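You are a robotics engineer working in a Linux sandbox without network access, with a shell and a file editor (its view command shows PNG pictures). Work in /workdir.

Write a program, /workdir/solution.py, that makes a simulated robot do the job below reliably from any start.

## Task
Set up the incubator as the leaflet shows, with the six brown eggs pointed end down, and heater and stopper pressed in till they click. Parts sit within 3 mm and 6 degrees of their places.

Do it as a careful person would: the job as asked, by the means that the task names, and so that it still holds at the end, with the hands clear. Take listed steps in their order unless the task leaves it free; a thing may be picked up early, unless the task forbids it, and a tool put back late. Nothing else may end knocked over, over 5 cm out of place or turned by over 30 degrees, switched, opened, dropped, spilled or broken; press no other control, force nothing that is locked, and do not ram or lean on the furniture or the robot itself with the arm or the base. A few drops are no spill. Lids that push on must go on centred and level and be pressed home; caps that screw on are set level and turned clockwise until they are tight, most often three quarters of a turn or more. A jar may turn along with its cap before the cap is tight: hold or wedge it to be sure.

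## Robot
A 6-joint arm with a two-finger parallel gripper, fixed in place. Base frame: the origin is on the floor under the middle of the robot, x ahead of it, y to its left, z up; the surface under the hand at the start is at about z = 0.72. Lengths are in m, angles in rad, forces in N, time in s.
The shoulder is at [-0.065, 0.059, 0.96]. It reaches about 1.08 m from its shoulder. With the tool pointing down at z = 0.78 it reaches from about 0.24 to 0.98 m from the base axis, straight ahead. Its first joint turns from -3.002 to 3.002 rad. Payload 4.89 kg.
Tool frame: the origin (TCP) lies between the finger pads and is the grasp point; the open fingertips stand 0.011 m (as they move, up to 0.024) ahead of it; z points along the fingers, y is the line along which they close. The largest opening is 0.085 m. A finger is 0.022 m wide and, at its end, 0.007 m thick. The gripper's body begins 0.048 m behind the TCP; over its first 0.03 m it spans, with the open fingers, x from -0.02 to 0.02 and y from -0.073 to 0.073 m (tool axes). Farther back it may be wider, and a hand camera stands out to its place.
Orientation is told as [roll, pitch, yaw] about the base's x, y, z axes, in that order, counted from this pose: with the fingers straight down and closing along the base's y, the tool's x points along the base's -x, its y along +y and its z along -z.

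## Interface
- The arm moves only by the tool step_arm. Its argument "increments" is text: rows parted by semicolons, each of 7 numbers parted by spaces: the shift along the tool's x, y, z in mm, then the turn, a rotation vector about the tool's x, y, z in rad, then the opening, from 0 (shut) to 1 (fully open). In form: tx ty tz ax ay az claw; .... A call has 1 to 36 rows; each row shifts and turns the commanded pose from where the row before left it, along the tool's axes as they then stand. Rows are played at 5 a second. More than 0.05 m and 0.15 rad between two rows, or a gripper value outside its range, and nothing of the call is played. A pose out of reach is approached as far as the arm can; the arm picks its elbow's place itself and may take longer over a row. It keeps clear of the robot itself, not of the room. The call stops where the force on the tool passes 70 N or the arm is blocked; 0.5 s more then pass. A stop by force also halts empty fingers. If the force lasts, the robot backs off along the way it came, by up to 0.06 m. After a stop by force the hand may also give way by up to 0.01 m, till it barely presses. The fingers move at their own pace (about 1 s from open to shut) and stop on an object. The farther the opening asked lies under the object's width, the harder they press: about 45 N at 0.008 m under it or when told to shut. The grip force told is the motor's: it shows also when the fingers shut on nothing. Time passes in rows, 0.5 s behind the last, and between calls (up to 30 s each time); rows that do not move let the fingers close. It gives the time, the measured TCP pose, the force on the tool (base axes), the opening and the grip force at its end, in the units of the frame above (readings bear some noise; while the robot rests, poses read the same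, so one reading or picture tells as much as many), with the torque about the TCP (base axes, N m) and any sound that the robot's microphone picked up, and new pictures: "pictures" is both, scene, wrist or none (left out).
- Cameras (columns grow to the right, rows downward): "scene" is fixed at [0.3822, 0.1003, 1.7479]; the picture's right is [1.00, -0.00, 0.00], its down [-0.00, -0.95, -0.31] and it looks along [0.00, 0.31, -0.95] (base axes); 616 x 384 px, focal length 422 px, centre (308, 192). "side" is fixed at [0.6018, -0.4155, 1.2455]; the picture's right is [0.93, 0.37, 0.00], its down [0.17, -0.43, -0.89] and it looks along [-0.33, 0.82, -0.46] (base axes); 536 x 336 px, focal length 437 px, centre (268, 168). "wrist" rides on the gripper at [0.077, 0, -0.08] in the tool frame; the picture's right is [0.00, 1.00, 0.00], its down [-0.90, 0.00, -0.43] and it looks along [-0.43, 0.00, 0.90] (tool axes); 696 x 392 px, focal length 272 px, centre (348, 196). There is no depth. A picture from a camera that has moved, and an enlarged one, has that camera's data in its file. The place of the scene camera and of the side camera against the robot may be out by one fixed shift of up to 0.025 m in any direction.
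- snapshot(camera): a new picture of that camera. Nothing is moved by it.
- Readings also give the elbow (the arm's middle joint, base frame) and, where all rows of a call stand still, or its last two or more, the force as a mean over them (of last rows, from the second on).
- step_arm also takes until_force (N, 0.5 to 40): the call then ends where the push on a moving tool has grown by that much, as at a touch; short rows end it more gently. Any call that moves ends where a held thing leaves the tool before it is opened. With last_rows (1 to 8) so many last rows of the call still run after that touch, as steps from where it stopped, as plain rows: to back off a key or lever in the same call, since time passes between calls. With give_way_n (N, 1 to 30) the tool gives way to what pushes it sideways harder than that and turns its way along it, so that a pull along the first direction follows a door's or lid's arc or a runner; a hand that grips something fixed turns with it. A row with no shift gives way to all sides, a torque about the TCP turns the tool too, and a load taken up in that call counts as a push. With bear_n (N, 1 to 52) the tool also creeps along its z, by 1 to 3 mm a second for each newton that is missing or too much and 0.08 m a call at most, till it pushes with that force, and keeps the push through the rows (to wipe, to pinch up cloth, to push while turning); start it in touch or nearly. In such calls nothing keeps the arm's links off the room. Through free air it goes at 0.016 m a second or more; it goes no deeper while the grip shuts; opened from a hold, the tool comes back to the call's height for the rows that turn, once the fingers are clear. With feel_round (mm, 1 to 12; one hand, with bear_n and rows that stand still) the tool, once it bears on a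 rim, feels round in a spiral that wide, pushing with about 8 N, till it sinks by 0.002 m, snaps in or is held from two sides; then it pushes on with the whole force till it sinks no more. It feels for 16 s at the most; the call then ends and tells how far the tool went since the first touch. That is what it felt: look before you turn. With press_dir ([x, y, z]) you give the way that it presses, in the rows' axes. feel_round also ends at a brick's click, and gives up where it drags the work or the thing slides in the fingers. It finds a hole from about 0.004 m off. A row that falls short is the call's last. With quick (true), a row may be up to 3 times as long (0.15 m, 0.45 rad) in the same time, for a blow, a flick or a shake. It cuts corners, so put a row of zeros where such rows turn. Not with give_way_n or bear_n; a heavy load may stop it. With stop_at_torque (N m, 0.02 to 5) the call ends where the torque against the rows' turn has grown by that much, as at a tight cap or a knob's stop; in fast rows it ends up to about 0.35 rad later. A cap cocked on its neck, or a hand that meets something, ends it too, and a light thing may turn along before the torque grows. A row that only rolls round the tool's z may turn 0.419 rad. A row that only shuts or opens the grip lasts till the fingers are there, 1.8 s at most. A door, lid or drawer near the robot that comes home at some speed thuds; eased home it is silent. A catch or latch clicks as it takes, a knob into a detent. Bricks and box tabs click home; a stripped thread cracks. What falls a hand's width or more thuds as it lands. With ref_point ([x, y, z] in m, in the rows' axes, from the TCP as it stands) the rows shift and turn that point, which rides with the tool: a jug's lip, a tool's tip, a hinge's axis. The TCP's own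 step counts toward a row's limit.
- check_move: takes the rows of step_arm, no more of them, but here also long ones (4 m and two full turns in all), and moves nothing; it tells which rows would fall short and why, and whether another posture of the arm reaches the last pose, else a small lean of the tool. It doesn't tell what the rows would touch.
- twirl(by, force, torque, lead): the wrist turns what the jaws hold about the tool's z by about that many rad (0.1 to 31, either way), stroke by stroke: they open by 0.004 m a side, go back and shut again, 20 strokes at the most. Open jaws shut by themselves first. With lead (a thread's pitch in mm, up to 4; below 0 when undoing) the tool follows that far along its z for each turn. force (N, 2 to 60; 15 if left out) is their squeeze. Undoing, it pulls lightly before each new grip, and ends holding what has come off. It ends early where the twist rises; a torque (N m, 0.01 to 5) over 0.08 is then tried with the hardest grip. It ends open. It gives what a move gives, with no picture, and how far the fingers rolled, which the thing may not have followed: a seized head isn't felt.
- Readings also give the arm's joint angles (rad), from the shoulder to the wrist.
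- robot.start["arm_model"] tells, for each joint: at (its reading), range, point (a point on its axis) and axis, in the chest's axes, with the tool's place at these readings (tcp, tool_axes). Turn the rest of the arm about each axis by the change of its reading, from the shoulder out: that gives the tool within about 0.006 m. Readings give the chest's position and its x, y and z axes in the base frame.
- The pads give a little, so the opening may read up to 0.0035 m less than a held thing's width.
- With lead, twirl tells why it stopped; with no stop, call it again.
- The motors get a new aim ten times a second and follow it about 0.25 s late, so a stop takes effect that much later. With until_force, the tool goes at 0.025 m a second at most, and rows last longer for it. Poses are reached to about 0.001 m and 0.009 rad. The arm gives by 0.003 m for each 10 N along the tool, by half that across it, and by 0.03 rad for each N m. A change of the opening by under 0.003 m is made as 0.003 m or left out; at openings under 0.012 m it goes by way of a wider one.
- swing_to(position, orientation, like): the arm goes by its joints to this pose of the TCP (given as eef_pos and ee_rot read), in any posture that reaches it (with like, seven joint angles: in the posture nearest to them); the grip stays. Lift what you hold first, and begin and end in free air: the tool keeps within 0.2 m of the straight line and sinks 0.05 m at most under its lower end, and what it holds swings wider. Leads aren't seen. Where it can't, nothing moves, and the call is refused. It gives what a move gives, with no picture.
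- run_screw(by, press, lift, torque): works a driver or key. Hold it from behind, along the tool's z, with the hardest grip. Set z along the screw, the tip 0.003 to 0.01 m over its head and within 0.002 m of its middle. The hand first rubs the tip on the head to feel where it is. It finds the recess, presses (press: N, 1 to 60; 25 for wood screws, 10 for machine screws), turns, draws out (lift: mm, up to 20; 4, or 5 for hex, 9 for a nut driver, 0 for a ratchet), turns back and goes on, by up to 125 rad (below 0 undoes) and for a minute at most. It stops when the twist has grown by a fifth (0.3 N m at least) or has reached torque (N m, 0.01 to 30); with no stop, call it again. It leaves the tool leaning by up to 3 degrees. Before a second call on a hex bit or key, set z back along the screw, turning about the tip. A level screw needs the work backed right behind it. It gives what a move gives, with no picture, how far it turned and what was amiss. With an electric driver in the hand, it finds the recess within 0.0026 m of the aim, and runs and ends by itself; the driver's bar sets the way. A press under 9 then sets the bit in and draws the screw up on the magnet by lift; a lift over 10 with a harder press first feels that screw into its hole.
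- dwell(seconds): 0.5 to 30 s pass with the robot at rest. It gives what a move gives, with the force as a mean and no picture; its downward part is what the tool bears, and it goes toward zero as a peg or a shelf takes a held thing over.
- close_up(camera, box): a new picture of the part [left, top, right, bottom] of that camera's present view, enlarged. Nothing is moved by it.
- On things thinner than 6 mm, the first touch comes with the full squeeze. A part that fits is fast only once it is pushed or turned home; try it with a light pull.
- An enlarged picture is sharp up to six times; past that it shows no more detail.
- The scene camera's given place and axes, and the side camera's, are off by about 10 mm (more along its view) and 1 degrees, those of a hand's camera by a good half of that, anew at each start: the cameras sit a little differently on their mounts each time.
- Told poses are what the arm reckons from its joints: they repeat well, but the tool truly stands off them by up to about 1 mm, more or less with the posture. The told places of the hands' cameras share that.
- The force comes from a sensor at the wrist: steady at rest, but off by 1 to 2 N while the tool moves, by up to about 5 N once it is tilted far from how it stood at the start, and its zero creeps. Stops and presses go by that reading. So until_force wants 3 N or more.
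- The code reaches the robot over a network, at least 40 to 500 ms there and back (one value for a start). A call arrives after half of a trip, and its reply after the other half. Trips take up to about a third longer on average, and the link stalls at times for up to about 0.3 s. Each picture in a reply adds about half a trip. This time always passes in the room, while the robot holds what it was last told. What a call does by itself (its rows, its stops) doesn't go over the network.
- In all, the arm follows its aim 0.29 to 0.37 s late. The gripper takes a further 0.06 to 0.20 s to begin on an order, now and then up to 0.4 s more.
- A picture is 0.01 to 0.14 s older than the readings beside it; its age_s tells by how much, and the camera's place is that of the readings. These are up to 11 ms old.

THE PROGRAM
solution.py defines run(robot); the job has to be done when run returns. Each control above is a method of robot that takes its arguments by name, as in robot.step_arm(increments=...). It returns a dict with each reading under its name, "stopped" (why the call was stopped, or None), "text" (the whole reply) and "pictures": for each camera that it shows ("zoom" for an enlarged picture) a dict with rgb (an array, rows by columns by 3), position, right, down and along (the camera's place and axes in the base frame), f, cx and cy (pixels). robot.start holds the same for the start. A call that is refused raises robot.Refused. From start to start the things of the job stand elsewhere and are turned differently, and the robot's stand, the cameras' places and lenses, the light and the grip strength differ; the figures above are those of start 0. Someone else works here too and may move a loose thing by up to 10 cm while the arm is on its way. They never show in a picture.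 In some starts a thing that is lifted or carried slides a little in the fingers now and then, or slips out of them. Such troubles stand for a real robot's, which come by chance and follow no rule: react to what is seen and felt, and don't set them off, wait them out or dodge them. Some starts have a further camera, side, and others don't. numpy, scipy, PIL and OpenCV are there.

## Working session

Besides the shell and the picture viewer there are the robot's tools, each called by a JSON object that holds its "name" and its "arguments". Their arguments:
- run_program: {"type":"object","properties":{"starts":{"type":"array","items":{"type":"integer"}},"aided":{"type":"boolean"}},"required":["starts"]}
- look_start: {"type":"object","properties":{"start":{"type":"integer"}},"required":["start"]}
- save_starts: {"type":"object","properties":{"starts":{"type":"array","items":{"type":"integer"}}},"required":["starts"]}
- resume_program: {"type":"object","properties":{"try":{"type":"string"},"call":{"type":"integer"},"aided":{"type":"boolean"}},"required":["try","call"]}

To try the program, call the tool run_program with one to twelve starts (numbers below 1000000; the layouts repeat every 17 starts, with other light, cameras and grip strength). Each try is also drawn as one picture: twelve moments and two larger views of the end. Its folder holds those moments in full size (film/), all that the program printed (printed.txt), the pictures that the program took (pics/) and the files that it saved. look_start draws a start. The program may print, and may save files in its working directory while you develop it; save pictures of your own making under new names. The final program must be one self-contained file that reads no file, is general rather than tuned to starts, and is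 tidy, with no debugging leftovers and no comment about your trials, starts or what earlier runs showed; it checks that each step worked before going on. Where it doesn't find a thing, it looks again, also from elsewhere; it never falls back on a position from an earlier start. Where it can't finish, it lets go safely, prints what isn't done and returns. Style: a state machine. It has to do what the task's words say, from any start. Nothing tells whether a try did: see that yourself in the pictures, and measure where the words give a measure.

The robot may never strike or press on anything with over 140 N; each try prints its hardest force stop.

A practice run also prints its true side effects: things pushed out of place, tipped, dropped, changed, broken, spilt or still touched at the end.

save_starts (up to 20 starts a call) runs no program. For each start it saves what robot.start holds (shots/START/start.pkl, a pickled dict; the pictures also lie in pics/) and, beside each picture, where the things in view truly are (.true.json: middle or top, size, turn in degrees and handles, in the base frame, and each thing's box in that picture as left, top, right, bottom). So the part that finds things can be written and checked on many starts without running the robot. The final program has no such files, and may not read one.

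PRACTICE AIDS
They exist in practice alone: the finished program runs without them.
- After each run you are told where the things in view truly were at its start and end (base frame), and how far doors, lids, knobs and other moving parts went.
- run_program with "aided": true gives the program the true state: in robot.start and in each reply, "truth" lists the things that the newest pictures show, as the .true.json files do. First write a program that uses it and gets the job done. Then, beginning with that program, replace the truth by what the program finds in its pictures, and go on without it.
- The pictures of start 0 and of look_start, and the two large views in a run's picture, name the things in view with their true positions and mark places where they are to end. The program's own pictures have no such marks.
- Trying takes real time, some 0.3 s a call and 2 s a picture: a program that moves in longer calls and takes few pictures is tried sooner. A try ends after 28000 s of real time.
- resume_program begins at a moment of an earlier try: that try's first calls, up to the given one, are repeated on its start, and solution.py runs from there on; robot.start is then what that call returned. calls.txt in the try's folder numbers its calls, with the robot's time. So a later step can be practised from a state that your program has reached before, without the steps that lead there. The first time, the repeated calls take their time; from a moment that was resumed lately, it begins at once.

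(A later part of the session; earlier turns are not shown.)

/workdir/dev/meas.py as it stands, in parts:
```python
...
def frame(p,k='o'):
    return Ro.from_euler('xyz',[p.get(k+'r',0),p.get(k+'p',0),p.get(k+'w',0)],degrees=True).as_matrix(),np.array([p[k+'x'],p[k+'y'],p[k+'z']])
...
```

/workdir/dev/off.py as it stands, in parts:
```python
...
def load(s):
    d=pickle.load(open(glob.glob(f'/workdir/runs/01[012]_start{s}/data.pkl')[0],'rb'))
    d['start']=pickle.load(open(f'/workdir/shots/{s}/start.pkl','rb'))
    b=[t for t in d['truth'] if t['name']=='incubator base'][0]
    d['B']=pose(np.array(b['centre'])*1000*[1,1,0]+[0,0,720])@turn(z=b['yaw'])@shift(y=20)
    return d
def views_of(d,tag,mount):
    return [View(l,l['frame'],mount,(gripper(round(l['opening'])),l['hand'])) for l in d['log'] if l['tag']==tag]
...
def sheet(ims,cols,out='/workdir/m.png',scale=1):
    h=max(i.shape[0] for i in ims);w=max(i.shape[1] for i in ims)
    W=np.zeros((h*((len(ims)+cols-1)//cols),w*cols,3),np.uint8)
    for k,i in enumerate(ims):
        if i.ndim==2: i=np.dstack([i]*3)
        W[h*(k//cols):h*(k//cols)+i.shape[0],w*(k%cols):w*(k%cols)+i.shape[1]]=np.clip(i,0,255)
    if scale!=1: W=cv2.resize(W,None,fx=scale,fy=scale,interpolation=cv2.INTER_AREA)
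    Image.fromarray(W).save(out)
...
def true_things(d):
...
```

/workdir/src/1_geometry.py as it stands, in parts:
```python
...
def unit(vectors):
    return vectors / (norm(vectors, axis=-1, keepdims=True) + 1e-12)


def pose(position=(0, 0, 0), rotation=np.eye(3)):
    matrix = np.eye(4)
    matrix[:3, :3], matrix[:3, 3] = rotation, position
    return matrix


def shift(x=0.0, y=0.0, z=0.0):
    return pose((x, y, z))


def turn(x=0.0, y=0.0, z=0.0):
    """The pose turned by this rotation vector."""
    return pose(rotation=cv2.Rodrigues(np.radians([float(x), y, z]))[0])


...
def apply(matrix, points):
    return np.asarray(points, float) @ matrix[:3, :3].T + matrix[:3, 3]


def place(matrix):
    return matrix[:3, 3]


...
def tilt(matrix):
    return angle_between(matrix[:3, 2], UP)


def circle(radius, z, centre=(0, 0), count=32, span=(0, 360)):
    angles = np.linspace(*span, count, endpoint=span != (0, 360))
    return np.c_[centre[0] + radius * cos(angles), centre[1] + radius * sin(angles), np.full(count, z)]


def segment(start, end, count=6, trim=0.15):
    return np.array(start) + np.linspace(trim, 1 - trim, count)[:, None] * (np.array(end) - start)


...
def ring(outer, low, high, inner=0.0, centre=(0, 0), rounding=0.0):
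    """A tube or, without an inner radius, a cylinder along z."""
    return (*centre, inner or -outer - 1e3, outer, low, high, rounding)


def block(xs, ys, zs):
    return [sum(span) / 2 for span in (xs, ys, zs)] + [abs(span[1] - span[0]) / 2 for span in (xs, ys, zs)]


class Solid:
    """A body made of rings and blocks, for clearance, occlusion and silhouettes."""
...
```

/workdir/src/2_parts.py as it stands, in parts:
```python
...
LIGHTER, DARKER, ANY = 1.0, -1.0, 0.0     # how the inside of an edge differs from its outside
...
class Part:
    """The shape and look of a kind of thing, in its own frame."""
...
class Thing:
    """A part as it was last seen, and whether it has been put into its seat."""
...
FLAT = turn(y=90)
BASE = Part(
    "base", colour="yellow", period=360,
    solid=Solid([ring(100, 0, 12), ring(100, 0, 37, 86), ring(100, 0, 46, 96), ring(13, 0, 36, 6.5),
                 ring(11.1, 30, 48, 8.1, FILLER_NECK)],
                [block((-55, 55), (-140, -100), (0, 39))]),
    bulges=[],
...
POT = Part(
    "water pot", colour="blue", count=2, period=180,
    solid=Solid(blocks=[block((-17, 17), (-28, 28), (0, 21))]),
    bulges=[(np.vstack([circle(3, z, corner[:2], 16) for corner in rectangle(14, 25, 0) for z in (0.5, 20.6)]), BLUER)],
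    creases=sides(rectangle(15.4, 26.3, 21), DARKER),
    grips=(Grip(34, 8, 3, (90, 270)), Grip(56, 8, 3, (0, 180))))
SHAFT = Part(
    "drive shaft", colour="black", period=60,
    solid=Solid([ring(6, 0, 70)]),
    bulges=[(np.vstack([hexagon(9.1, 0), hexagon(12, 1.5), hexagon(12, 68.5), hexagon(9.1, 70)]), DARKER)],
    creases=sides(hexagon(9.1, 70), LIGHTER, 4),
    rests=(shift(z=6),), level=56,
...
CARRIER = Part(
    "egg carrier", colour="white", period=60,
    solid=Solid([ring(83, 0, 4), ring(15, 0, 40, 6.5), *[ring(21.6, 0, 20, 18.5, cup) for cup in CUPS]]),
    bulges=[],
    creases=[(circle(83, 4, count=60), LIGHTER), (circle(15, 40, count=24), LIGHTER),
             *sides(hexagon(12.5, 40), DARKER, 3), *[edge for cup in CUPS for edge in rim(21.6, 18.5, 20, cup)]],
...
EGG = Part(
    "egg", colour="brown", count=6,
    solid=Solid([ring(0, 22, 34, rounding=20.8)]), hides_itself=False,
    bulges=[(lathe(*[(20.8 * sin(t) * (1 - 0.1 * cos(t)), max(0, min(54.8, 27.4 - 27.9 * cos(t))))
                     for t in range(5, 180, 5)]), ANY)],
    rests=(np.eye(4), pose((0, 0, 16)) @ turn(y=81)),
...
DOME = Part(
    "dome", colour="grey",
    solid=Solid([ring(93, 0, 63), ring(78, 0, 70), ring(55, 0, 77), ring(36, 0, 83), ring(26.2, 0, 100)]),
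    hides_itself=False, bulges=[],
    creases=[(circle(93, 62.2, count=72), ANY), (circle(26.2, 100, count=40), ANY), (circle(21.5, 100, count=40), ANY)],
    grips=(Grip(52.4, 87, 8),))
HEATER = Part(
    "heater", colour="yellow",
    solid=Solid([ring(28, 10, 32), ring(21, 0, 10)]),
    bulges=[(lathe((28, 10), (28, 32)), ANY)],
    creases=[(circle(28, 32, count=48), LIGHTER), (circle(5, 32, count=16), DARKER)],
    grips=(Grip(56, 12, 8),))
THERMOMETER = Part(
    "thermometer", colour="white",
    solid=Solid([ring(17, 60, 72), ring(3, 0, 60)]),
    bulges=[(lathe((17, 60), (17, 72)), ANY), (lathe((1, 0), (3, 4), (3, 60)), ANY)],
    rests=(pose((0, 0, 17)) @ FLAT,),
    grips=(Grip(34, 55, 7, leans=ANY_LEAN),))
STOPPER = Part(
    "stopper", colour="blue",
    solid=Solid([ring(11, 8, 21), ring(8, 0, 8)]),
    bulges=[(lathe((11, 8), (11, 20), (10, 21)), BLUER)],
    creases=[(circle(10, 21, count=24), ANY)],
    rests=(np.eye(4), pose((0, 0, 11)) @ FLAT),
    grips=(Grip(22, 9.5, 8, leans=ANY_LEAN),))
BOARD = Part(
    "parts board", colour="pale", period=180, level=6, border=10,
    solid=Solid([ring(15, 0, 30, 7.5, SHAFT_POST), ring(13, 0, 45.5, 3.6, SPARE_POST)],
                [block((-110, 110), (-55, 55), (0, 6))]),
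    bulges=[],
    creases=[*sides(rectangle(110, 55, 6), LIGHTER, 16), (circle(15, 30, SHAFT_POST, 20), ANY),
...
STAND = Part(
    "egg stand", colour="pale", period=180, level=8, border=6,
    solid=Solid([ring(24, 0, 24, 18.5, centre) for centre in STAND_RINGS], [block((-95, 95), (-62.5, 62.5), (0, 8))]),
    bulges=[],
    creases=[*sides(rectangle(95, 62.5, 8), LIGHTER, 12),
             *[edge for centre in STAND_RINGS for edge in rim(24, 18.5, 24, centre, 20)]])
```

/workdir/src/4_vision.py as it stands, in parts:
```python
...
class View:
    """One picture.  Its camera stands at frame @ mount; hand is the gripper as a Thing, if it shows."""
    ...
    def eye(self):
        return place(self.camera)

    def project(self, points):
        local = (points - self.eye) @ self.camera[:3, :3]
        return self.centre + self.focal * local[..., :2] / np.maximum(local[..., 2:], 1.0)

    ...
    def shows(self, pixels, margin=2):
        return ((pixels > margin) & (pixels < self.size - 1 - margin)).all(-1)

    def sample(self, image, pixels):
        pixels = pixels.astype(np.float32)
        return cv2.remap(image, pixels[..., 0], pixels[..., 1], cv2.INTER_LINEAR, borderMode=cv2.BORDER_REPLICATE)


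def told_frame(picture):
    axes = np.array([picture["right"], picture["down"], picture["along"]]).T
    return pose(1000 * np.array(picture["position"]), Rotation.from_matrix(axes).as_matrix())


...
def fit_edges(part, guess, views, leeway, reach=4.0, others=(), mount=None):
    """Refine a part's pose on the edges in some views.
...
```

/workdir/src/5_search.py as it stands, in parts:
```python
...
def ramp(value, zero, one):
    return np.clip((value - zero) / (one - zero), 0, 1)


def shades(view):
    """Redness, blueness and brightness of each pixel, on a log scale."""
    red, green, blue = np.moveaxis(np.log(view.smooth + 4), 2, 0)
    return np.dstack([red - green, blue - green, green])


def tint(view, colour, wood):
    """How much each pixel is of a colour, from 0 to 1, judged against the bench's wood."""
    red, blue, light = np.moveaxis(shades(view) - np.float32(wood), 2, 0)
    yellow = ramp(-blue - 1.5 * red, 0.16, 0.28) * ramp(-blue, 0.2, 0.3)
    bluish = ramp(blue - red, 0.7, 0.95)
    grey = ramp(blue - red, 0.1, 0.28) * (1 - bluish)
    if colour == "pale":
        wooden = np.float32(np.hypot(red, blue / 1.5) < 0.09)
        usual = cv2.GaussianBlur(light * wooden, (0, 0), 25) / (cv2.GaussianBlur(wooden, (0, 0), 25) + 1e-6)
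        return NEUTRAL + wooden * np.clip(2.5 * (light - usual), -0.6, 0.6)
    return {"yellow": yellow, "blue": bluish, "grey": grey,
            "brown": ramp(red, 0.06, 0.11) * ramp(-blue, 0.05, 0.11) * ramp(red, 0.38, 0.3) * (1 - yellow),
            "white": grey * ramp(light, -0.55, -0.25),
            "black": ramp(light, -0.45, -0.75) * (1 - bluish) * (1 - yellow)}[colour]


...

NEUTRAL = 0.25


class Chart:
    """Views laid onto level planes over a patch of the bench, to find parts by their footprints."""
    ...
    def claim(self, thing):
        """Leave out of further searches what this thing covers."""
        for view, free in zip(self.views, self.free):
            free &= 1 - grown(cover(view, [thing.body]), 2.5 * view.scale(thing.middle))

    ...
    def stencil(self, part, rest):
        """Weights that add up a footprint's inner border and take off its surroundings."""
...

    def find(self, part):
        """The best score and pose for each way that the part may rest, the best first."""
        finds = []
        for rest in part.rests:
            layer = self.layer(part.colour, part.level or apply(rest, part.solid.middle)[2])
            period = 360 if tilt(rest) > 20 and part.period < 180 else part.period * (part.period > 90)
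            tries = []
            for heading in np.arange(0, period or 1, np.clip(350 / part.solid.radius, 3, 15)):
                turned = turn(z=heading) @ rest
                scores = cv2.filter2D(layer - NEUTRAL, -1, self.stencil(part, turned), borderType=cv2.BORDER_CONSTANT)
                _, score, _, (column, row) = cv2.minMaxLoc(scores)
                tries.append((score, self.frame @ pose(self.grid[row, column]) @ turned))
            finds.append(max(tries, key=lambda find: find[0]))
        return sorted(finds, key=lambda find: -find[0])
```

View /workdir/m.png

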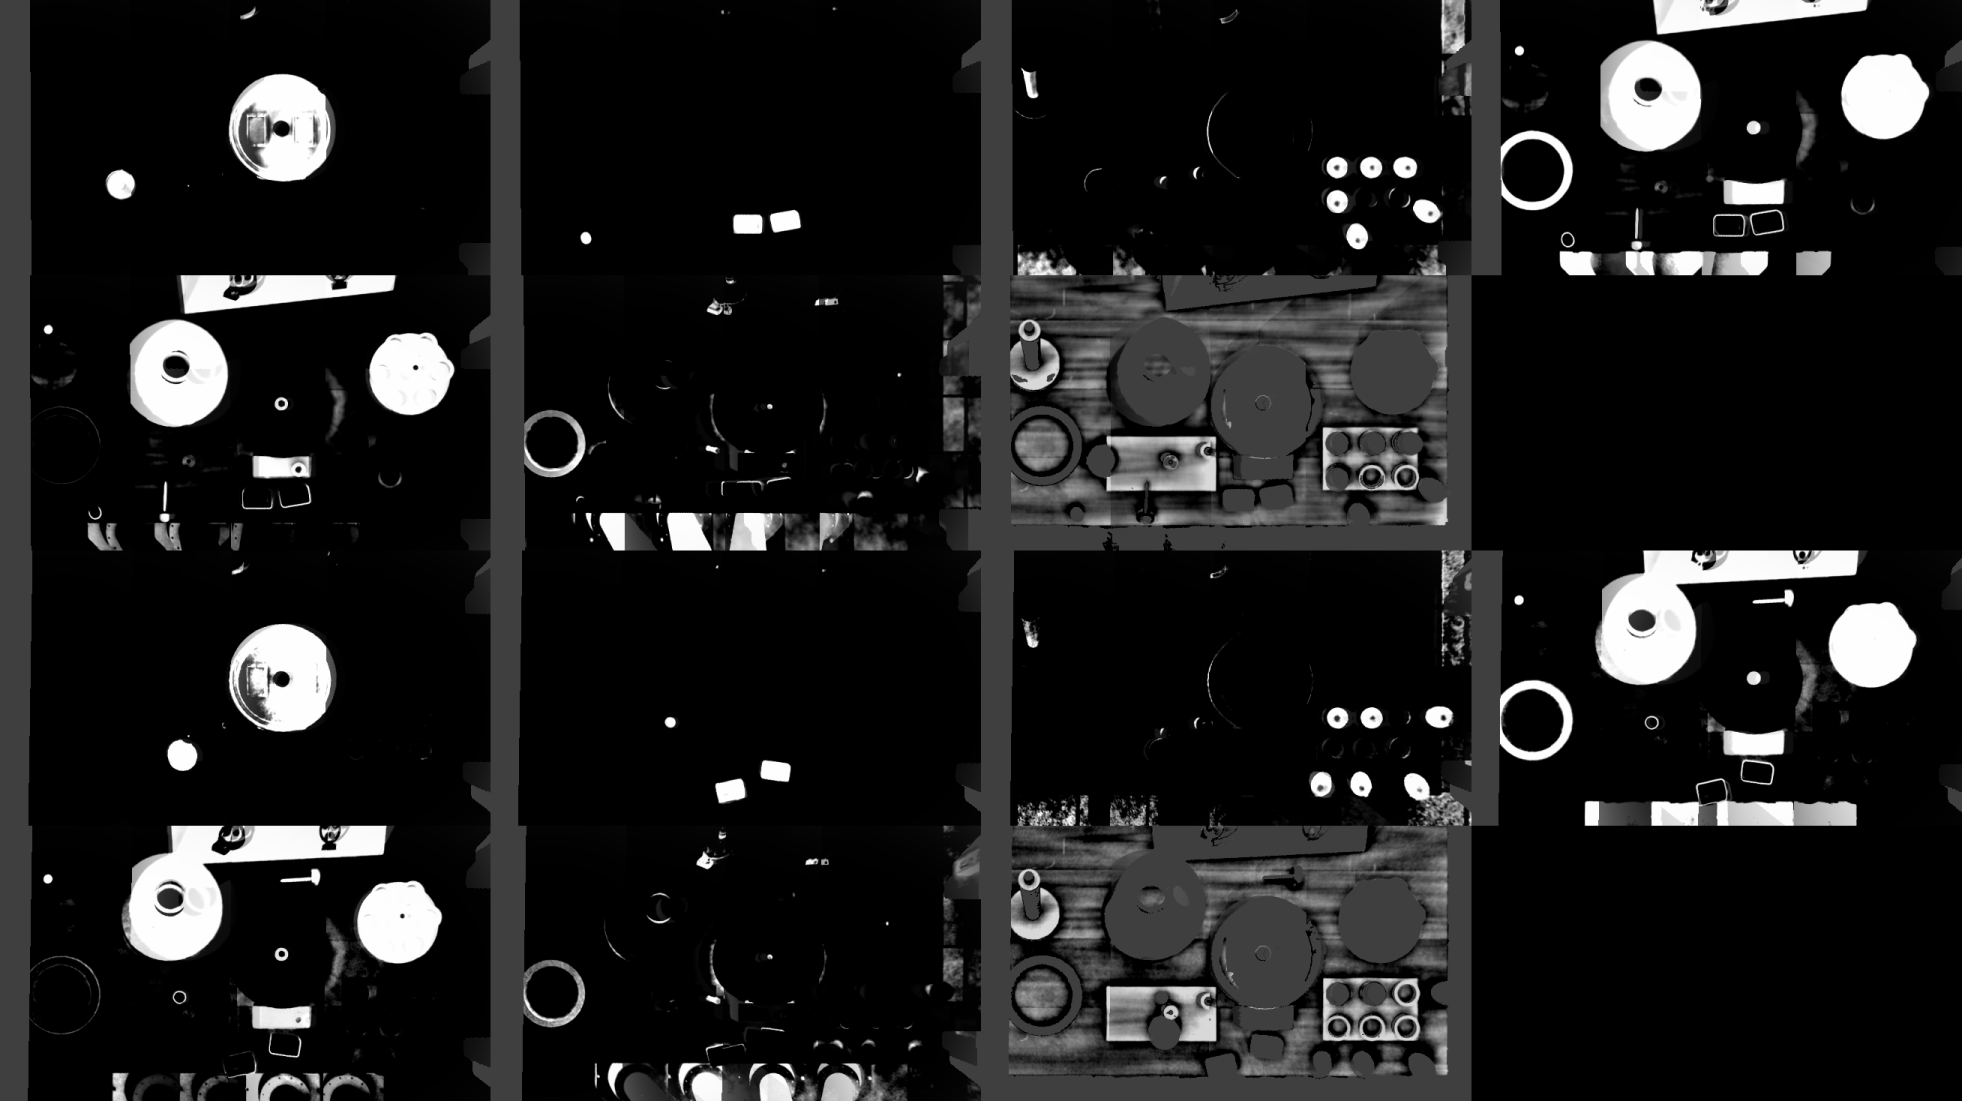

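```bash
cd /workdir && cat > t.py <<'E'
exec(open('dev/off.py').read())
d=load(0); P=d['start']['pictures']; sc=View(P['scene'],told_frame(P['scene'])); sd=View(P['side'],told_frame(P['side']))
def tri(obs):
    A=np.zeros((3,3));b=np.zeros(3)
    for v,p in obs:
        r=unit(v.camera[:3,:3]@np.r_[(np.array(p)-v.centre)/v.focal,1]); M=np.eye(3)-np.outer(r,r); A+=M; b+=M@v.eye
    return np.linalg.solve(A,b)
for a,b in [((651,121),(1591,108)),((567,258),(1490,270)),((398,123),(1340,190))]:
    print(apply(inv(d['B']),tri([(sc,np.array(a)/1.3),(sd,(np.array(b)-[904,0])/1.3)])))
ims=[]
for s,part in [(7,STOPPER),(9,STOPPER),(0,HEATER),(2,HEATER),(5,HEATER),(1,EGG)]:
    d=load(s); vs=views_of(d,'survey',d['mount']); T=true_things(d)
    c=[c for p,c,at,t in T if p is part and t['tilt']>5][0]
    for v in sorted(vs,key=lambda v:norm(v.project(c)-[348,130]))[:2]:
        x,y=v.project(c).astype(int); im=np.pad(v.rgb,((35,35),(35,35),(0,0)))[y:y+70,x:x+70]
        ims.append(cv2.resize(im,None,fx=4,fy=4,interpolation=cv2.INTER_CUBIC))
sheet(ims,6)
E
python3 t.py; ls runs/00[2-8]*/pics | head -80 | tr '\n' ' '
```

```text
[201.56 328.45 277.66]
[248.94 151.96  61.63]
[-193.31  157.89    4.25]
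runs/002_start0/pics: 000_scene.json 000_scene.png 000_side.json 000_side.png 000_wrist.json 000_wrist.png 001_zoom.json 001_zoom.png 002_zoom.json 002_zoom.png 003_zoom.json 003_zoom.png 004_zoom.json 004_zoom.png 005_zoom.json 005_zoom.png 006_zoom.json 006_zoom.png  runs/004_start0/pics: 000_scene.json 000_scene.png 000_side.json 000_side.png 000_wrist.json 000_wrist.png 003_wrist.json 003_wrist.png 004_zoom.json 004_zoom.png 008_wrist.json 008_wrist.png 009_zoom.json 009_zoom.png 013_wrist.json 013_wrist.png 014_zoom.json 014_zoom.png 017_wrist.json 017_wrist.png 019_zoom.json 019_zoom.png 022_wrist.json 022_wrist.png 024_zoom.json 024_zoom.png 027_zoom.json 027_zoom.png 031_zoom.json 031_zoom.png 034_zoom.json 034_zoom.png 038_zoom.json 038_zoom.png 041_zoom.json 041_zoom.png 045_zoom.json 045_zoom.png 048_zoom.json 048_zoom.png 052_zoom.json 052_zoom.png 055_zoom.json 055_zoom.png 059_zoom.json 059_zoom.png  runs/005_start0/pics: 000_scene.json 000_scene.png 000_side.json 000_side.png 000_wrist.json 000_wrist.png 004_zoom.json 004_zoom.png 008_zoom.json 008_zoom.png 011_zoom.json Traceback (most recent call last):
  File "/workdir/t.py", line 16, in <module>
    ims.append(cv2.resize(im,None,fx=4,fy=4,interpolation=cv2.INTER_CUBIC))
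               ~~~~~~~~~~^^^^^^^^^^^^^^^^^^^^^^^^^^^^^^^^^^^^^^^^^^^^^^^^^
cv2.error: OpenCV(4.12.0) /io/opencv/modules/imgproc/src/resize.cpp:4208: error: (-215:Assertion failed) !ssize.empty() in function 'resize'
```

View /workdir/m.png

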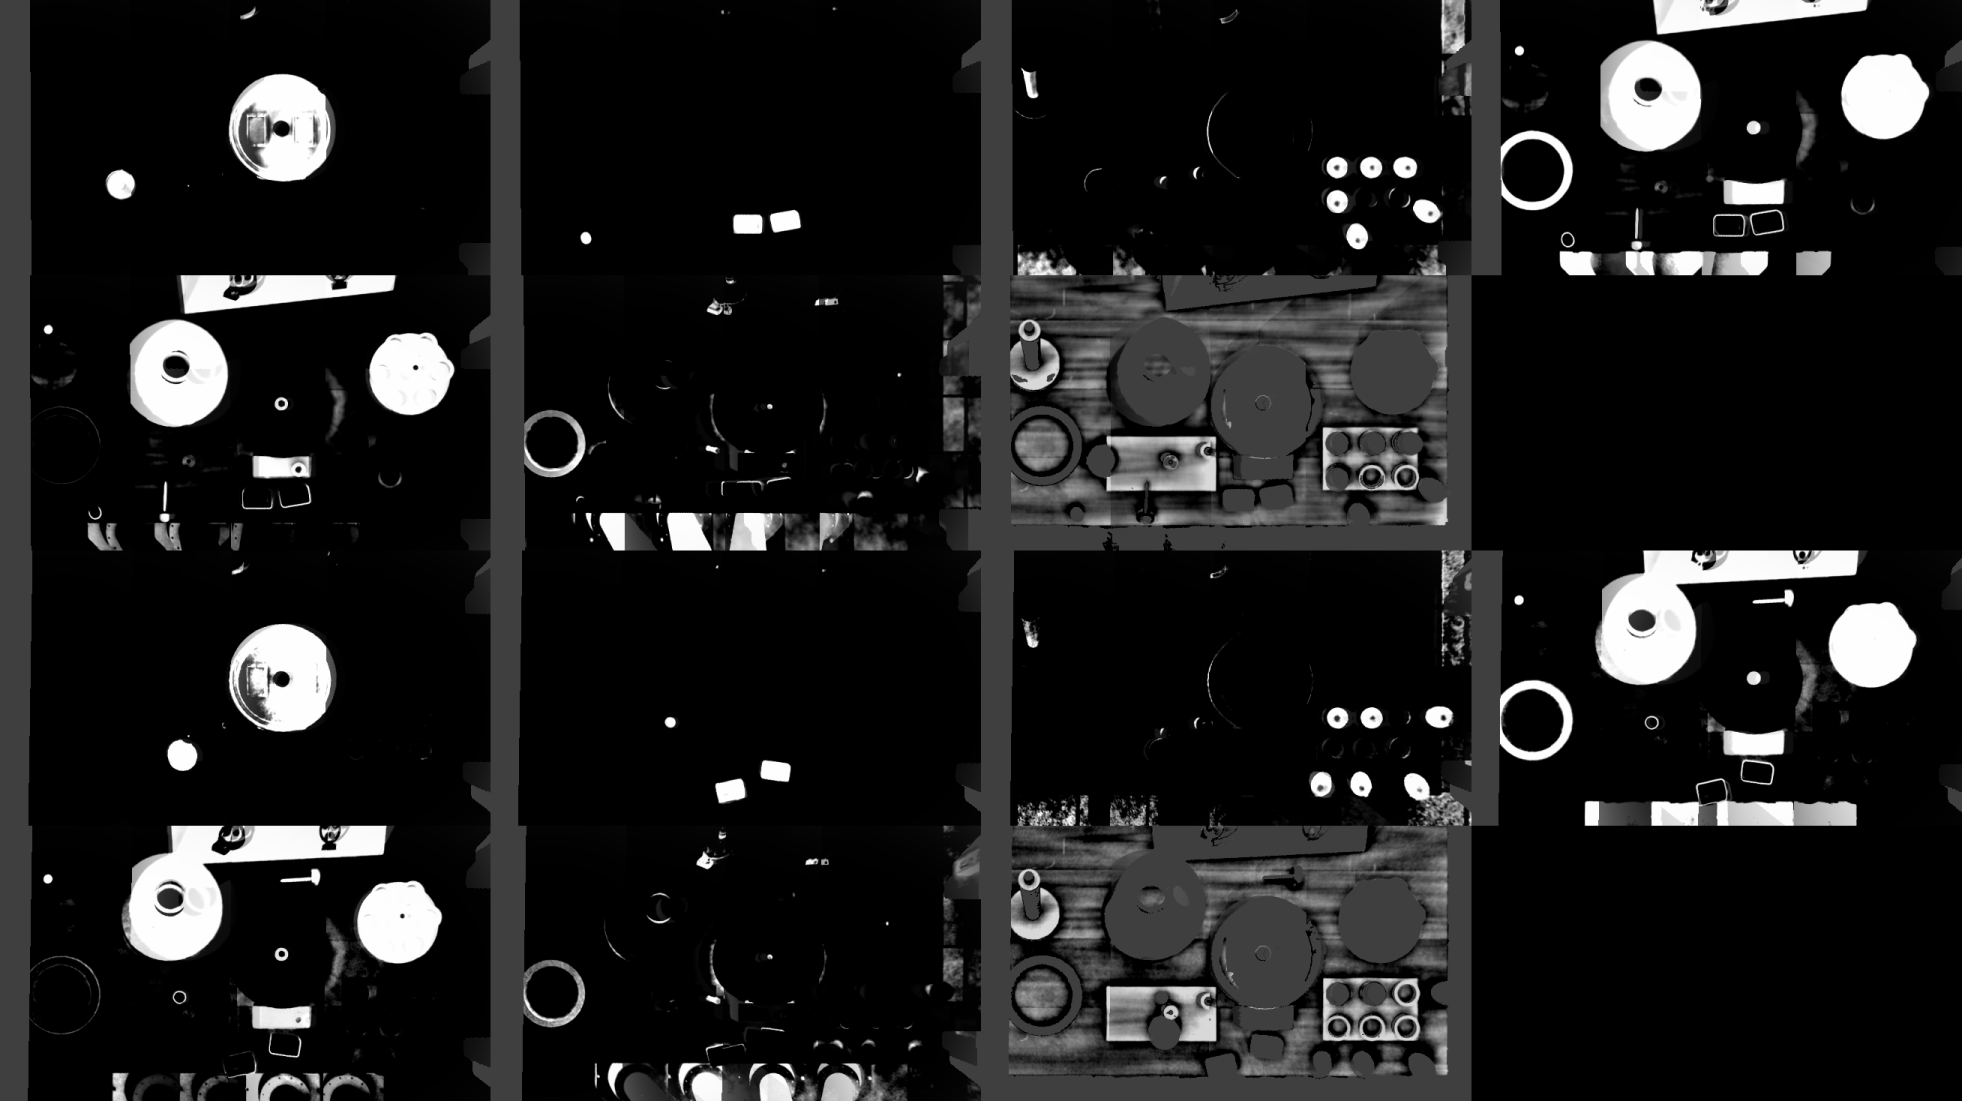

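```bash
cd /workdir && cat > t.py <<'E'
exec(open('dev/off.py').read())
ims=[]
for s,part in [(7,STOPPER),(9,STOPPER),(0,HEATER),(2,HEATER),(5,HEATER),(1,EGG)]:
    d=load(s); vs=views_of(d,'survey',d['mount']); T=true_things(d)
    c=[c for p,c,at,t in T if p is part and t['tilt']>5][0]
    for v in sorted([v for v in vs if v.shows(v.project(c))],key=lambda v:norm(v.project(c)-[348,130]))[:2]:
        x,y=v.project(c).astype(int); im=np.pad(v.rgb,((35,35),(35,35),(0,0)))[y:y+70,x:x+70]
        ims.append(cv2.resize(im,None,fx=3,fy=3,interpolation=cv2.INTER_CUBIC))
sheet(ims,6)
E
python3 t.py
```

```text
(no output)
```

View /workdir/m.png

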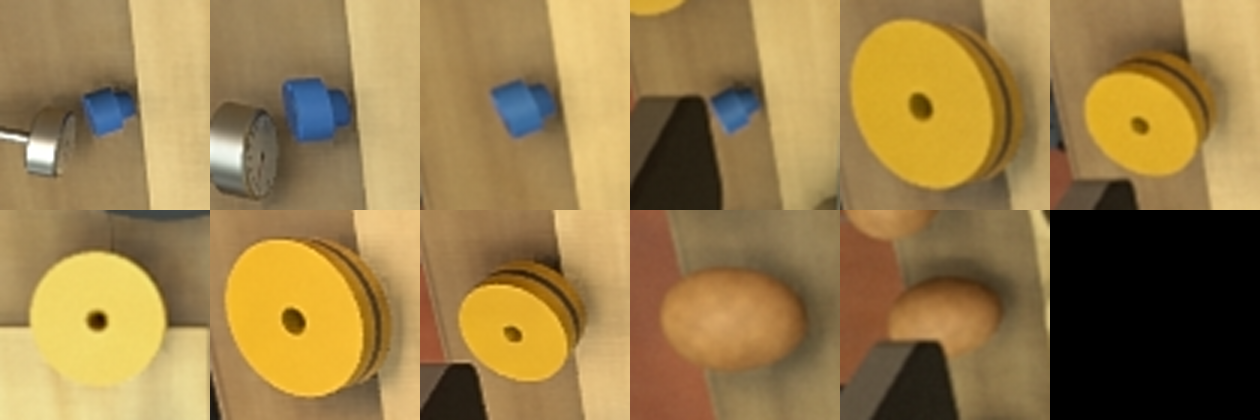

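```bash
cd /workdir && python3 - <<'E'
s=open('/workdir/src/2_parts.py').read()
s=s.replace('rests=(np.eye(4), pose((0, 0, 11)) @ FLAT),','rests=(np.eye(4), pose((0, 0, 5.5)) @ turn(y=60)),')
s+='''
HOOP = Part("iron hoop", colour="grey", solid=Solid([ring(76.5, 0, 20, 60)]), level=20, border=15,
            bulges=[], creases=[(circle(76.5, 20), ANY), (circle(60, 20), ANY)])

LEAFLET = Part("leaflet", colour="grey", period=360, solid=Solid(blocks=[block((-210, 210), (0, 5), (0, 325))]),
               rests=(turn(x=-33),), level=2, bulges=[], creases=[(segment((-210, 0, 1), (210, 0, 1), 40, 0.02), ANY)])
'''
open('/workdir/src/2_parts.py','w').write(s)
s=open('/workdir/src/5_search.py').read()
s=s.replace("yellow = ramp(-blue - 1.5 * red, 0.16, 0.28) * ramp(-blue, 0.2, 0.3)","yellow = ramp(-blue - 1.5 * red, 0.14, 0.24)")
open('/workdir/src/5_search.py','w').write(s)
E
cat > t.py <<'E'
exec(open('dev/off.py').read())
for s in range(17):
    d=load(s); vs=views_of(d,'cal',d['mount0']); t0=time.time()
    g=pose((6,-7,3))@d['B']; fits=[]
    for dz in (0,-7,7,-14,14):
        m=d['mount0']@shift(z=dz)
        for v in vs: v.camera=v.frame@m
        f=fit_edges(BASE,g,vs,(20,8,.2,10),reach=25,mount=m)
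        f=fit_edges(BASE,f.at,vs,(20,8,.2,10),reach=3,mount=f.mount); fits.append(f)
    f=max(fits,key=lambda f:f.support)
    print(s,np.array([f.support for f in fits]),place(f.at)-place(d['B']),place(inv(d['mount0'])@f.mount),round(time.time()-t0,1))
    p=glob.glob(f'runs/01[012]_start{s}/data.pkl')[0]; dd=pickle.load(open(p,'rb'))
    if f.support>.85: dd['mount']=f.mount; dd['base']=f.at; pickle.dump(dd,open(p,'wb'))
E
python3 t.py
```

```text
0 [0.95 0.95 0.95 0.95 0.19] [-0.08 -0.38  0.21] [ 1.56  0.87 -4.55] 0.6
1 [0.95 0.95 0.95 0.22 0.95] [ 0.06  0.55 -0.41] [ 0.8  -1.74  8.21] 0.6
2 [0.97 0.97 0.97 0.97 0.96] [-0.67  0.33 -0.33] [8.34 7.5  1.04] 0.6
3 [0.94 0.94 0.56 0.94 0.18] [ 0.26 -0.64 -0.09] [-1.4  -3.26 -8.49] 0.6
4 [0.96 0.96 0.96 0.26 0.96] [-0.79  0.38 -0.47] [-6.09  0.08  7.1 ] 0.6
5 [0.98 0.98 0.98 0.26 0.98] [ 0.28  0.19 -0.17] [-0.5   0.07  9.96] 0.6
6 [0.97 0.97 0.97 0.23 0.97] [ 0.53 -1.06  0.25] [-1.8  -0.76  7.27] 0.6
7 [0.98 0.98 0.98 0.3  0.98] [ 0.48 -0.34  0.34] [ 6.34 -0.66  4.81] 0.6
8 [0.97 0.97 0.97 0.97 0.26] [ 0.41 -0.38 -0.69] [ 3.81 -1.4  -0.44] 0.6
9 [0.97 0.97 0.97 0.24 0.97] [-0.44 -0.73 -0.61] [-4.78  3.41  7.23] 0.6
10 [0.99 0.99 0.99 0.33 0.99] [-0.26 -0.72 -0.25] [4.54 1.67 4.84] 0.6
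11 [0.96 0.97 0.22 0.96 0.19] [-0.19 -0.03  0.34] [-4.54  4.77 -8.92] 0.6
12 [0.97 0.97 0.97 0.97 0.97] [ 0.62 -0.45 -0.2 ] [-2.37 -0.23  3.84] 0.6
13 [0.9  0.9  0.61 0.9  0.18] [ 0.78  1.25 -0.41] [-3.86  1.43 -7.54] 0.6
14 [0.99 0.24 0.99 0.23 0.99] [ 0.17 -0.46  0.96] [ 5.84  9.43 10.66] 0.6
15 [0.96 0.96 0.96 0.96 0.24] [-0.01 -0.54 -0.41] [-9.44  6.23  0.76] 0.6
16 [0.97 0.97 0.97 0.21 0.97] [ 0.08 -0.7  -0.81] [-3.5   2.93  9.23] 0.6
```

```bash
cd /workdir && python3 - <<'E'
s=open('/workdir/src/5_search.py').read()
i=s.index("    def find(self, part):")
s=s[:i]+'''    def scores(self, part, rest):
        """For each cell, how well the resting part fits there, and its pose about that cell."""
        middle = apply(rest, part.solid.middle)
        layer = self.layer(part.colour, part.level or middle[2]) - NEUTRAL
        period = 360 if tilt(rest) > 20 else part.period * (part.period == 180)
        headings = np.arange(0, period or 1, np.clip(350 / part.solid.radius, 3, 15))
        poses = np.array([turn(z=heading) @ shift(-middle[0], -middle[1]) @ rest for heading in headings])
        best, which = np.full(layer.shape, -1, np.float32), np.zeros(layer.shape, int)
        for index, at in enumerate(poses):
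            score = cv2.filter2D(layer, -1, self.stencil(part, at), borderType=cv2.BORDER_CONSTANT)
            which[score > best] = index
            best = np.maximum(best, score)
        return best, lambda cell: self.frame @ pose(self.grid[cell]) @ poses[which[cell]]

    def candidates(self, part, allowed=True):
        """Likely spots, the best first: a score, and a guess for each way that the part may rest."""
        maps = [self.scores(part, rest) for rest in part.rests]
        top = np.max([scores for scores, _ in maps], axis=0) * allowed
        while top.max() > FAINTEST_MATCH:
            distance = norm(self.grid - self.grid.reshape(-1, 3)[top.argmax()], axis=2)
            cells = [np.unravel_index((scores - (distance > 6)).argmax(), top.shape) for scores, _ in maps]
            yield top.max(), [guess(cell) for cell, (_, guess) in zip(cells, maps)]
            top[distance < 0.8 * part.solid.radius] = 0
'''
s=s.replace("NEUTRAL = 0.25\n","NEUTRAL = 0.25\nFAINTEST_MATCH = 0.2\n")
open('/workdir/src/5_search.py','w').write(s)
E
cat > t.py <<'E'
exec(open('dev/off.py').read())
import itertools
R={}
for s in range(17):
    d=load(s); vs=views_of(d,'survey',d['mount']); B=d['base']; T=true_things(d)
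    w=apply(B,np.stack(np.meshgrid(np.arange(-450,330,6),np.arange(-210,130,6),[0]),-1).reshape(-1,3))
    wood=np.median(np.vstack([v.sample(shades(v),v.project(w)[v.shows(v.project(w))][None])[0] for v in vs]),0)
    c=Chart(vs,B,(-560,420),(-290,290),wood); c.claim(Thing(BASE,B)); known=[(BASE.solid,B)]
    for part in (LEAFLET,CARRIER,DOME,HOOP,HEATER,POT,STOPPER,EGG,THERMOMETER,BOARD,STAND,SHAFT):
        t0=time.time(); out=[]
        tr=[cc for p,cc,at,t in T if p is part]
        for k,(score,gs) in enumerate(itertools.islice(c.candidates(part),part.count+2)):
            if part is CARRIER: gs=[gs[0]@turn(z=a) for a in range(0,60,10)]
            if part is BOARD: gs=[gs[0],gs[0]@turn(z=180)]
            fits=[fit_edges(part,g,vs,(10,4 if part in(EGG,HEATER,POT,STOPPER,THERMOMETER) else .5,5 if part in(EGG,HEATER,STOPPER,THERMOMETER) else .1,10),reach=6,others=known) for g in gs]
            f=max(fits,key=lambda f:f.support); m=apply(f.at,part.solid.middle)
            e=min([norm((m-cc)[:2]) for cc in tr]) if tr else (0 if k==0 else 99)
            out.append((score,f.support,e,f.at))
        good=[o for o in out if o[2]<12]; bad=[o for o in out if o[2]>=12]
        for o in good: c.claim(Thing(part,o[3])) if part not in(BOARD,STAND) else 0; known.append((part.solid,o[3]))
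        R.setdefault(part.name,[]).append((s,len(good)-part.count,min([o[0] for o in good],default=0),min([o[1] for o in good],default=0),max([o[2] for o in good],default=0),max([o[0] for o in bad],default=0),max([o[1] for o in bad],default=0),time.time()-t0))
for k,r in R.items():
    r=np.array(r); print(k,'missing',r[r[:,1]!=0,0],'time',r[:,7].mean().round(2))
    for n,i in (('score',2),('supp ',3),('err  ',4),('fscor',5),('fsupp',6)): print('   ',n,' '.join(f'{x:4.2f}'[:4] for x in r[:,i]))
E
python3 t.py
```

```text
leaflet missing [] time 1.87
    score 0.36 0.35 0.28 0.31 0.38 0.32 0.33 0.32 0.29 0.38 0.35 0.37 0.39 0.32 0.43 0.33 0.33
    supp  0.99 1.00 0.13 0.15 1.00 0.15 0.20 0.15 0.12 0.99 1.00 1.00 1.00 0.11 1.00 1.00 0.00
    err   0.00 0.00 0.00 0.00 0.00 0.00 0.00 0.00 0.00 0.00 0.00 0.00 0.00 0.00 0.00 0.00 0.00
    fscor 0.30 0.31 0.25 0.27 0.29 0.30 0.29 0.26 0.27 0.29 0.30 0.29 0.32 0.25 0.31 0.33 0.29
    fsupp 0.34 0.30 0.20 0.30 0.30 0.25 0.60 0.15 0.23 0.38 0.28 0.33 0.16 0.32 0.29 0.28 0.19
egg carrier missing [] time 0.81
    score 0.85 0.82 0.85 0.82 0.83 0.83 0.86 0.85 0.84 0.86 0.84 0.86 0.84 0.83 0.84 0.84 0.85
    supp  0.66 0.57 0.65 0.58 0.58 0.68 0.61 0.72 0.71 0.63 0.75 0.70 0.67 0.50 0.80 0.62 0.66
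    err   0.33 1.21 1.99 1.19 1.38 0.45 1.11 0.39 0.67 0.88 1.18 0.48 1.41 1.00 0.43 0.43 1.03
    fscor 0.32 0.39 0.36 0.32 0.34 0.37 0.36 0.42 0.38 0.33 0.35 0.32 0.39 0.36 0.39 0.33 0.36
    fsupp 0.10 0.10 0.13 0.12 0.11 0.12 0.12 0.14 0.15 0.10 0.11 0.12 0.12 0.13 0.13 0.13 0.10
dome missing [3.] time 0.14
    score 0.70 0.76 0.48 0.00 0.78 0.48 0.55 0.48 0.54 0.73 0.78 0.75 0.79 0.49 0.77 0.68 0.74
    supp  0.84 0.83 0.84 0.00 0.83 0.33 0.91 0.83 0.89 0.84 0.91 0.86 0.90 0.32 0.91 0.81 0.88
    err   0.43 1.00 1.74 0.00 0.45 4.59 0.90 0.54 1.18 1.14 1.47 0.40 1.21 6.16 0.74 0.86 0.30
    fscor 0.22 0.21 0.25 0.46 0.21 0.26 0.28 0.29 0.29 0.22 0.22 0.21 0.21 0.31 0.22 0.22 0.31
    fsupp 0.24 0.15 0.13 0.28 0.15 0.23 0.21 0.18 0.15 0.23 0.16 0.16 0.20 0.25 0.23 0.26 0.17
iron hoop missing [] time 0.14
    score 0.81 0.81 0.78 0.78 0.75 0.76 0.72 0.77 0.74 0.79 0.73 0.77 0.81 0.75 0.70 0.79 0.74
    supp  0.79 0.81 0.75 0.91 0.81 0.85 0.84 0.84 0.85 0.84 0.87 0.88 0.82 0.80 0.96 0.79 0.91
    err   0.00 0.00 0.00 0.00 0.00 0.00 0.00 0.00 0.00 0.00 0.00 0.00 0.00 0.00 0.00 0.00 0.00
    fscor 0.21 0.00 0.22 0.31 0.00 0.22 0.21 0.24 0.23 0.21 0.00 0.00 0.23 0.23 0.00 0.00 0.22
    fsupp 0.14 0.00 0.15 0.24 0.00 0.20 0.13 0.21 0.24 0.19 0.00 0.00 0.16 0.25 0.00 0.00 0.27
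heater missing [ 0.  1.  3.  5.  6. 11. 15. 16.] time 0.16
    score 0.29 0.27 0.76 0.42 0.80 0.22 0.28 0.72 0.60 0.58 0.76 0.23 0.78 0.68 0.69 0.23 0.28
    supp  0.66 0.32 0.55 0.30 0.71 0.24 0.22 0.78 0.78 0.77 0.66 0.62 0.76 0.70 0.77 0.21 0.34
    err   1.88 0.85 4.59 11.0 1.59 6.18 11.2 1.26 0.51 1.64 1.08 1.31 0.69 1.07 1.47 5.05 4.55
    fscor 0.00 0.00 0.00 0.00 0.00 0.00 0.00 0.00 0.23 0.27 0.25 0.00 0.22 0.00 0.24 0.00 0.00
    fsupp 0.00 0.00 0.00 0.00 0.00 0.00 0.00 0.00 0.14 0.09 0.26 0.00 0.28 0.00 0.33 0.00 0.00
water pot missing [3.] time 0.41
    score 0.81 0.87 0.86 0.31 0.82 0.81 0.86 0.81 0.82 0.84 0.80 0.80 0.73 0.85 0.75 0.77 0.83
    supp  0.46 0.39 0.43 0.44 0.45 0.42 0.42 0.43 0.46 0.44 0.45 0.46 0.52 0.42 0.50 0.45 0.47
    err   2.10 1.16 3.53 11.6 2.66 2.36 3.00 2.19 1.77 3.43 2.52 1.89 3.25 1.75 2.17 1.38 2.56
    fscor 0.37 0.33 0.28 0.32 0.32 0.31 0.30 0.28 0.30 0.29 0.30 0.27 0.37 0.29 0.26 0.28 0.28
    fsupp 0.32 0.38 0.29 0.27 0.31 0.40 0.29 0.30 0.29 0.36 0.32 0.38 0.33 0.32 0.33 0.35 0.27
stopper missing [ 0.  1.  2.  4.  5.  6.  7.  8.  9. 10. 11. 12. 13. 14. 15. 16.] time 0.47
    score 0.23 0.25 0.21 0.38 0.20 0.22 0.21 0.22 0.22 0.21 0.20 0.23 0.23 0.21 0.26 0.22 0.28
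    supp  0.82 0.94 0.90 0.83 0.84 0.98 0.91 0.48 0.98 0.51 0.95 0.79 0.96 0.82 0.87 0.84 0.88
    err   1.30 1.61 2.55 9.02 0.78 1.84 2.07 1.21 1.03 2.96 0.96 0.74 1.13 1.60 0.84 1.91 0.78
    fscor 0.00 0.00 0.00 0.00 0.00 0.00 0.00 0.00 0.00 0.00 0.00 0.00 0.00 0.00 0.00 0.00 0.00
    fsupp 0.00 0.00 0.00 0.00 0.00 0.00 0.00 0.00 0.00 0.00 0.00 0.00 0.00 0.00 0.00 0.00 0.00
egg missing [ 0.  1.  3.  4.  5.  6.  7.  8.  9. 10. 11. 12. 13. 14. 15. 16.] time 0.83
    score 0.49 0.42 0.75 0.37 0.40 0.50 0.36 0.39 0.33 0.38 0.40 0.40 0.39 0.37 0.33 0.36 0.34
    supp  0.81 0.46 0.68 0.80 0.78 0.75 0.77 0.83 0.69 0.78 0.78 0.75 0.80 0.77 0.67 0.70 0.51
    err   0.88 3.38 2.53 1.40 1.44 2.73 1.22 1.20 1.60 1.67 1.35 6.70 1.84 1.94 4.67 4.03 10.6
    fscor 0.33 0.44 0.41 0.31 0.46 0.35 0.00 0.38 0.34 0.36 0.40 0.47 0.43 0.31 0.35 0.00 0.00
    fsupp 0.39 0.34 0.46 0.33 0.36 0.30 0.00 0.43 0.38 0.34 0.41 0.31 0.47 0.38 0.48 0.00 0.00
thermometer missing [] time 0.68
    score 0.62 0.50 0.51 0.58 0.56 0.45 0.50 0.49 0.59 0.50 0.55 0.46 0.64 0.56 0.50 0.70 0.53
    supp  0.71 0.70 0.57 0.71 0.71 0.61 0.62 0.67 0.59 0.68 0.68 0.70 0.79 0.72 0.73 0.77 0.71
    err   0.81 1.88 3.80 4.68 0.43 7.24 5.28 1.55 4.63 3.09 1.39 0.87 2.47 0.80 9.03 1.22 2.01
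    fscor 0.37 0.47 0.37 0.35 0.37 0.37 0.37 0.39 0.43 0.34 0.40 0.37 0.37 0.39 0.39 0.39 0.39
    fsupp 0.26 0.37 0.35 0.59 0.43 0.30 0.36 0.57 0.49 0.32 0.25 0.28 0.51 0.38 0.41 0.47 0.40
parts board missing [] time 0.86
    score 0.60 0.64 0.59 0.63 0.62 0.61 0.49 0.59 0.69 0.67 0.33 0.62 0.50 0.73 0.65 0.62 0.60
    supp  0.82 0.85 0.82 0.88 0.83 0.85 0.82 0.85 0.82 0.84 0.83 0.85 0.80 0.85 0.86 0.84 0.85
    err   0.91 0.68 1.05 1.23 1.43 0.33 0.92 0.97 0.48 1.42 0.79 0.43 1.70 1.23 0.65 1.03 0.95
    fscor 0.23 0.26 0.24 0.28 0.26 0.25 0.00 0.30 0.27 0.28 0.23 0.25 0.21 0.27 0.27 0.26 0.24
    fsupp 0.37 0.45 0.33 0.31 0.35 0.32 0.00 0.44 0.30 0.35 0.44 0.49 0.34 0.29 0.51 0.30 0.40
egg stand missing [] time 0.69
    score 0.51 0.54 0.49 0.51 0.55 0.57 0.44 0.54 0.57 0.58 0.57 0.53 0.46 0.54 0.52 0.62 0.53
    supp  0.77 0.72 0.76 0.64 0.75 0.82 0.79 0.77 0.81 0.79 0.82 0.84 0.77 0.68 0.86 0.80 0.75
    err   0.23 0.82 1.35 0.99 0.90 0.28 0.69 0.40 0.32 0.88 1.04 0.85 1.87 1.41 0.60 0.49 0.84
    fscor 0.39 0.38 0.40 0.37 0.40 0.33 0.28 0.35 0.41 0.41 0.29 0.37 0.29 0.39 0.36 0.39 0.40
    fsupp 0.12 0.15 0.15 0.12 0.17 0.14 0.18 0.12 0.13 0.12 0.14 0.12 0.12 0.19 0.16 0.13 0.13
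drive shaft missing [] time 0.2
    score 0.63 0.64 0.65 0.62 0.64 0.66 0.67 0.66 0.67 0.67 0.68 0.64 0.76 0.59 0.67 0.61 0.67
    supp  0.68 0.66 0.70 0.72 0.65 0.72 0.76 0.79 0.78 0.73 0.77 0.70 0.78 0.66 0.74 0.69 0.73
    err   0.56 0.84 1.49 0.97 1.23 0.72 0.18 1.41 0.72 1.36 0.32 0.64 1.53 2.64 0.50 0.46 0.50
    fscor 0.72 0.61 0.70 0.56 0.55 0.56 0.60 0.70 0.60 0.58 0.65 0.66 0.71 0.60 0.61 0.60 0.71
    fsupp 0.20 0.19 0.23 0.42 0.23 0.21 0.26 0.17 0.23 0.25 0.17 0.16 0.17 0.24 0.35 0.17 0.20
```

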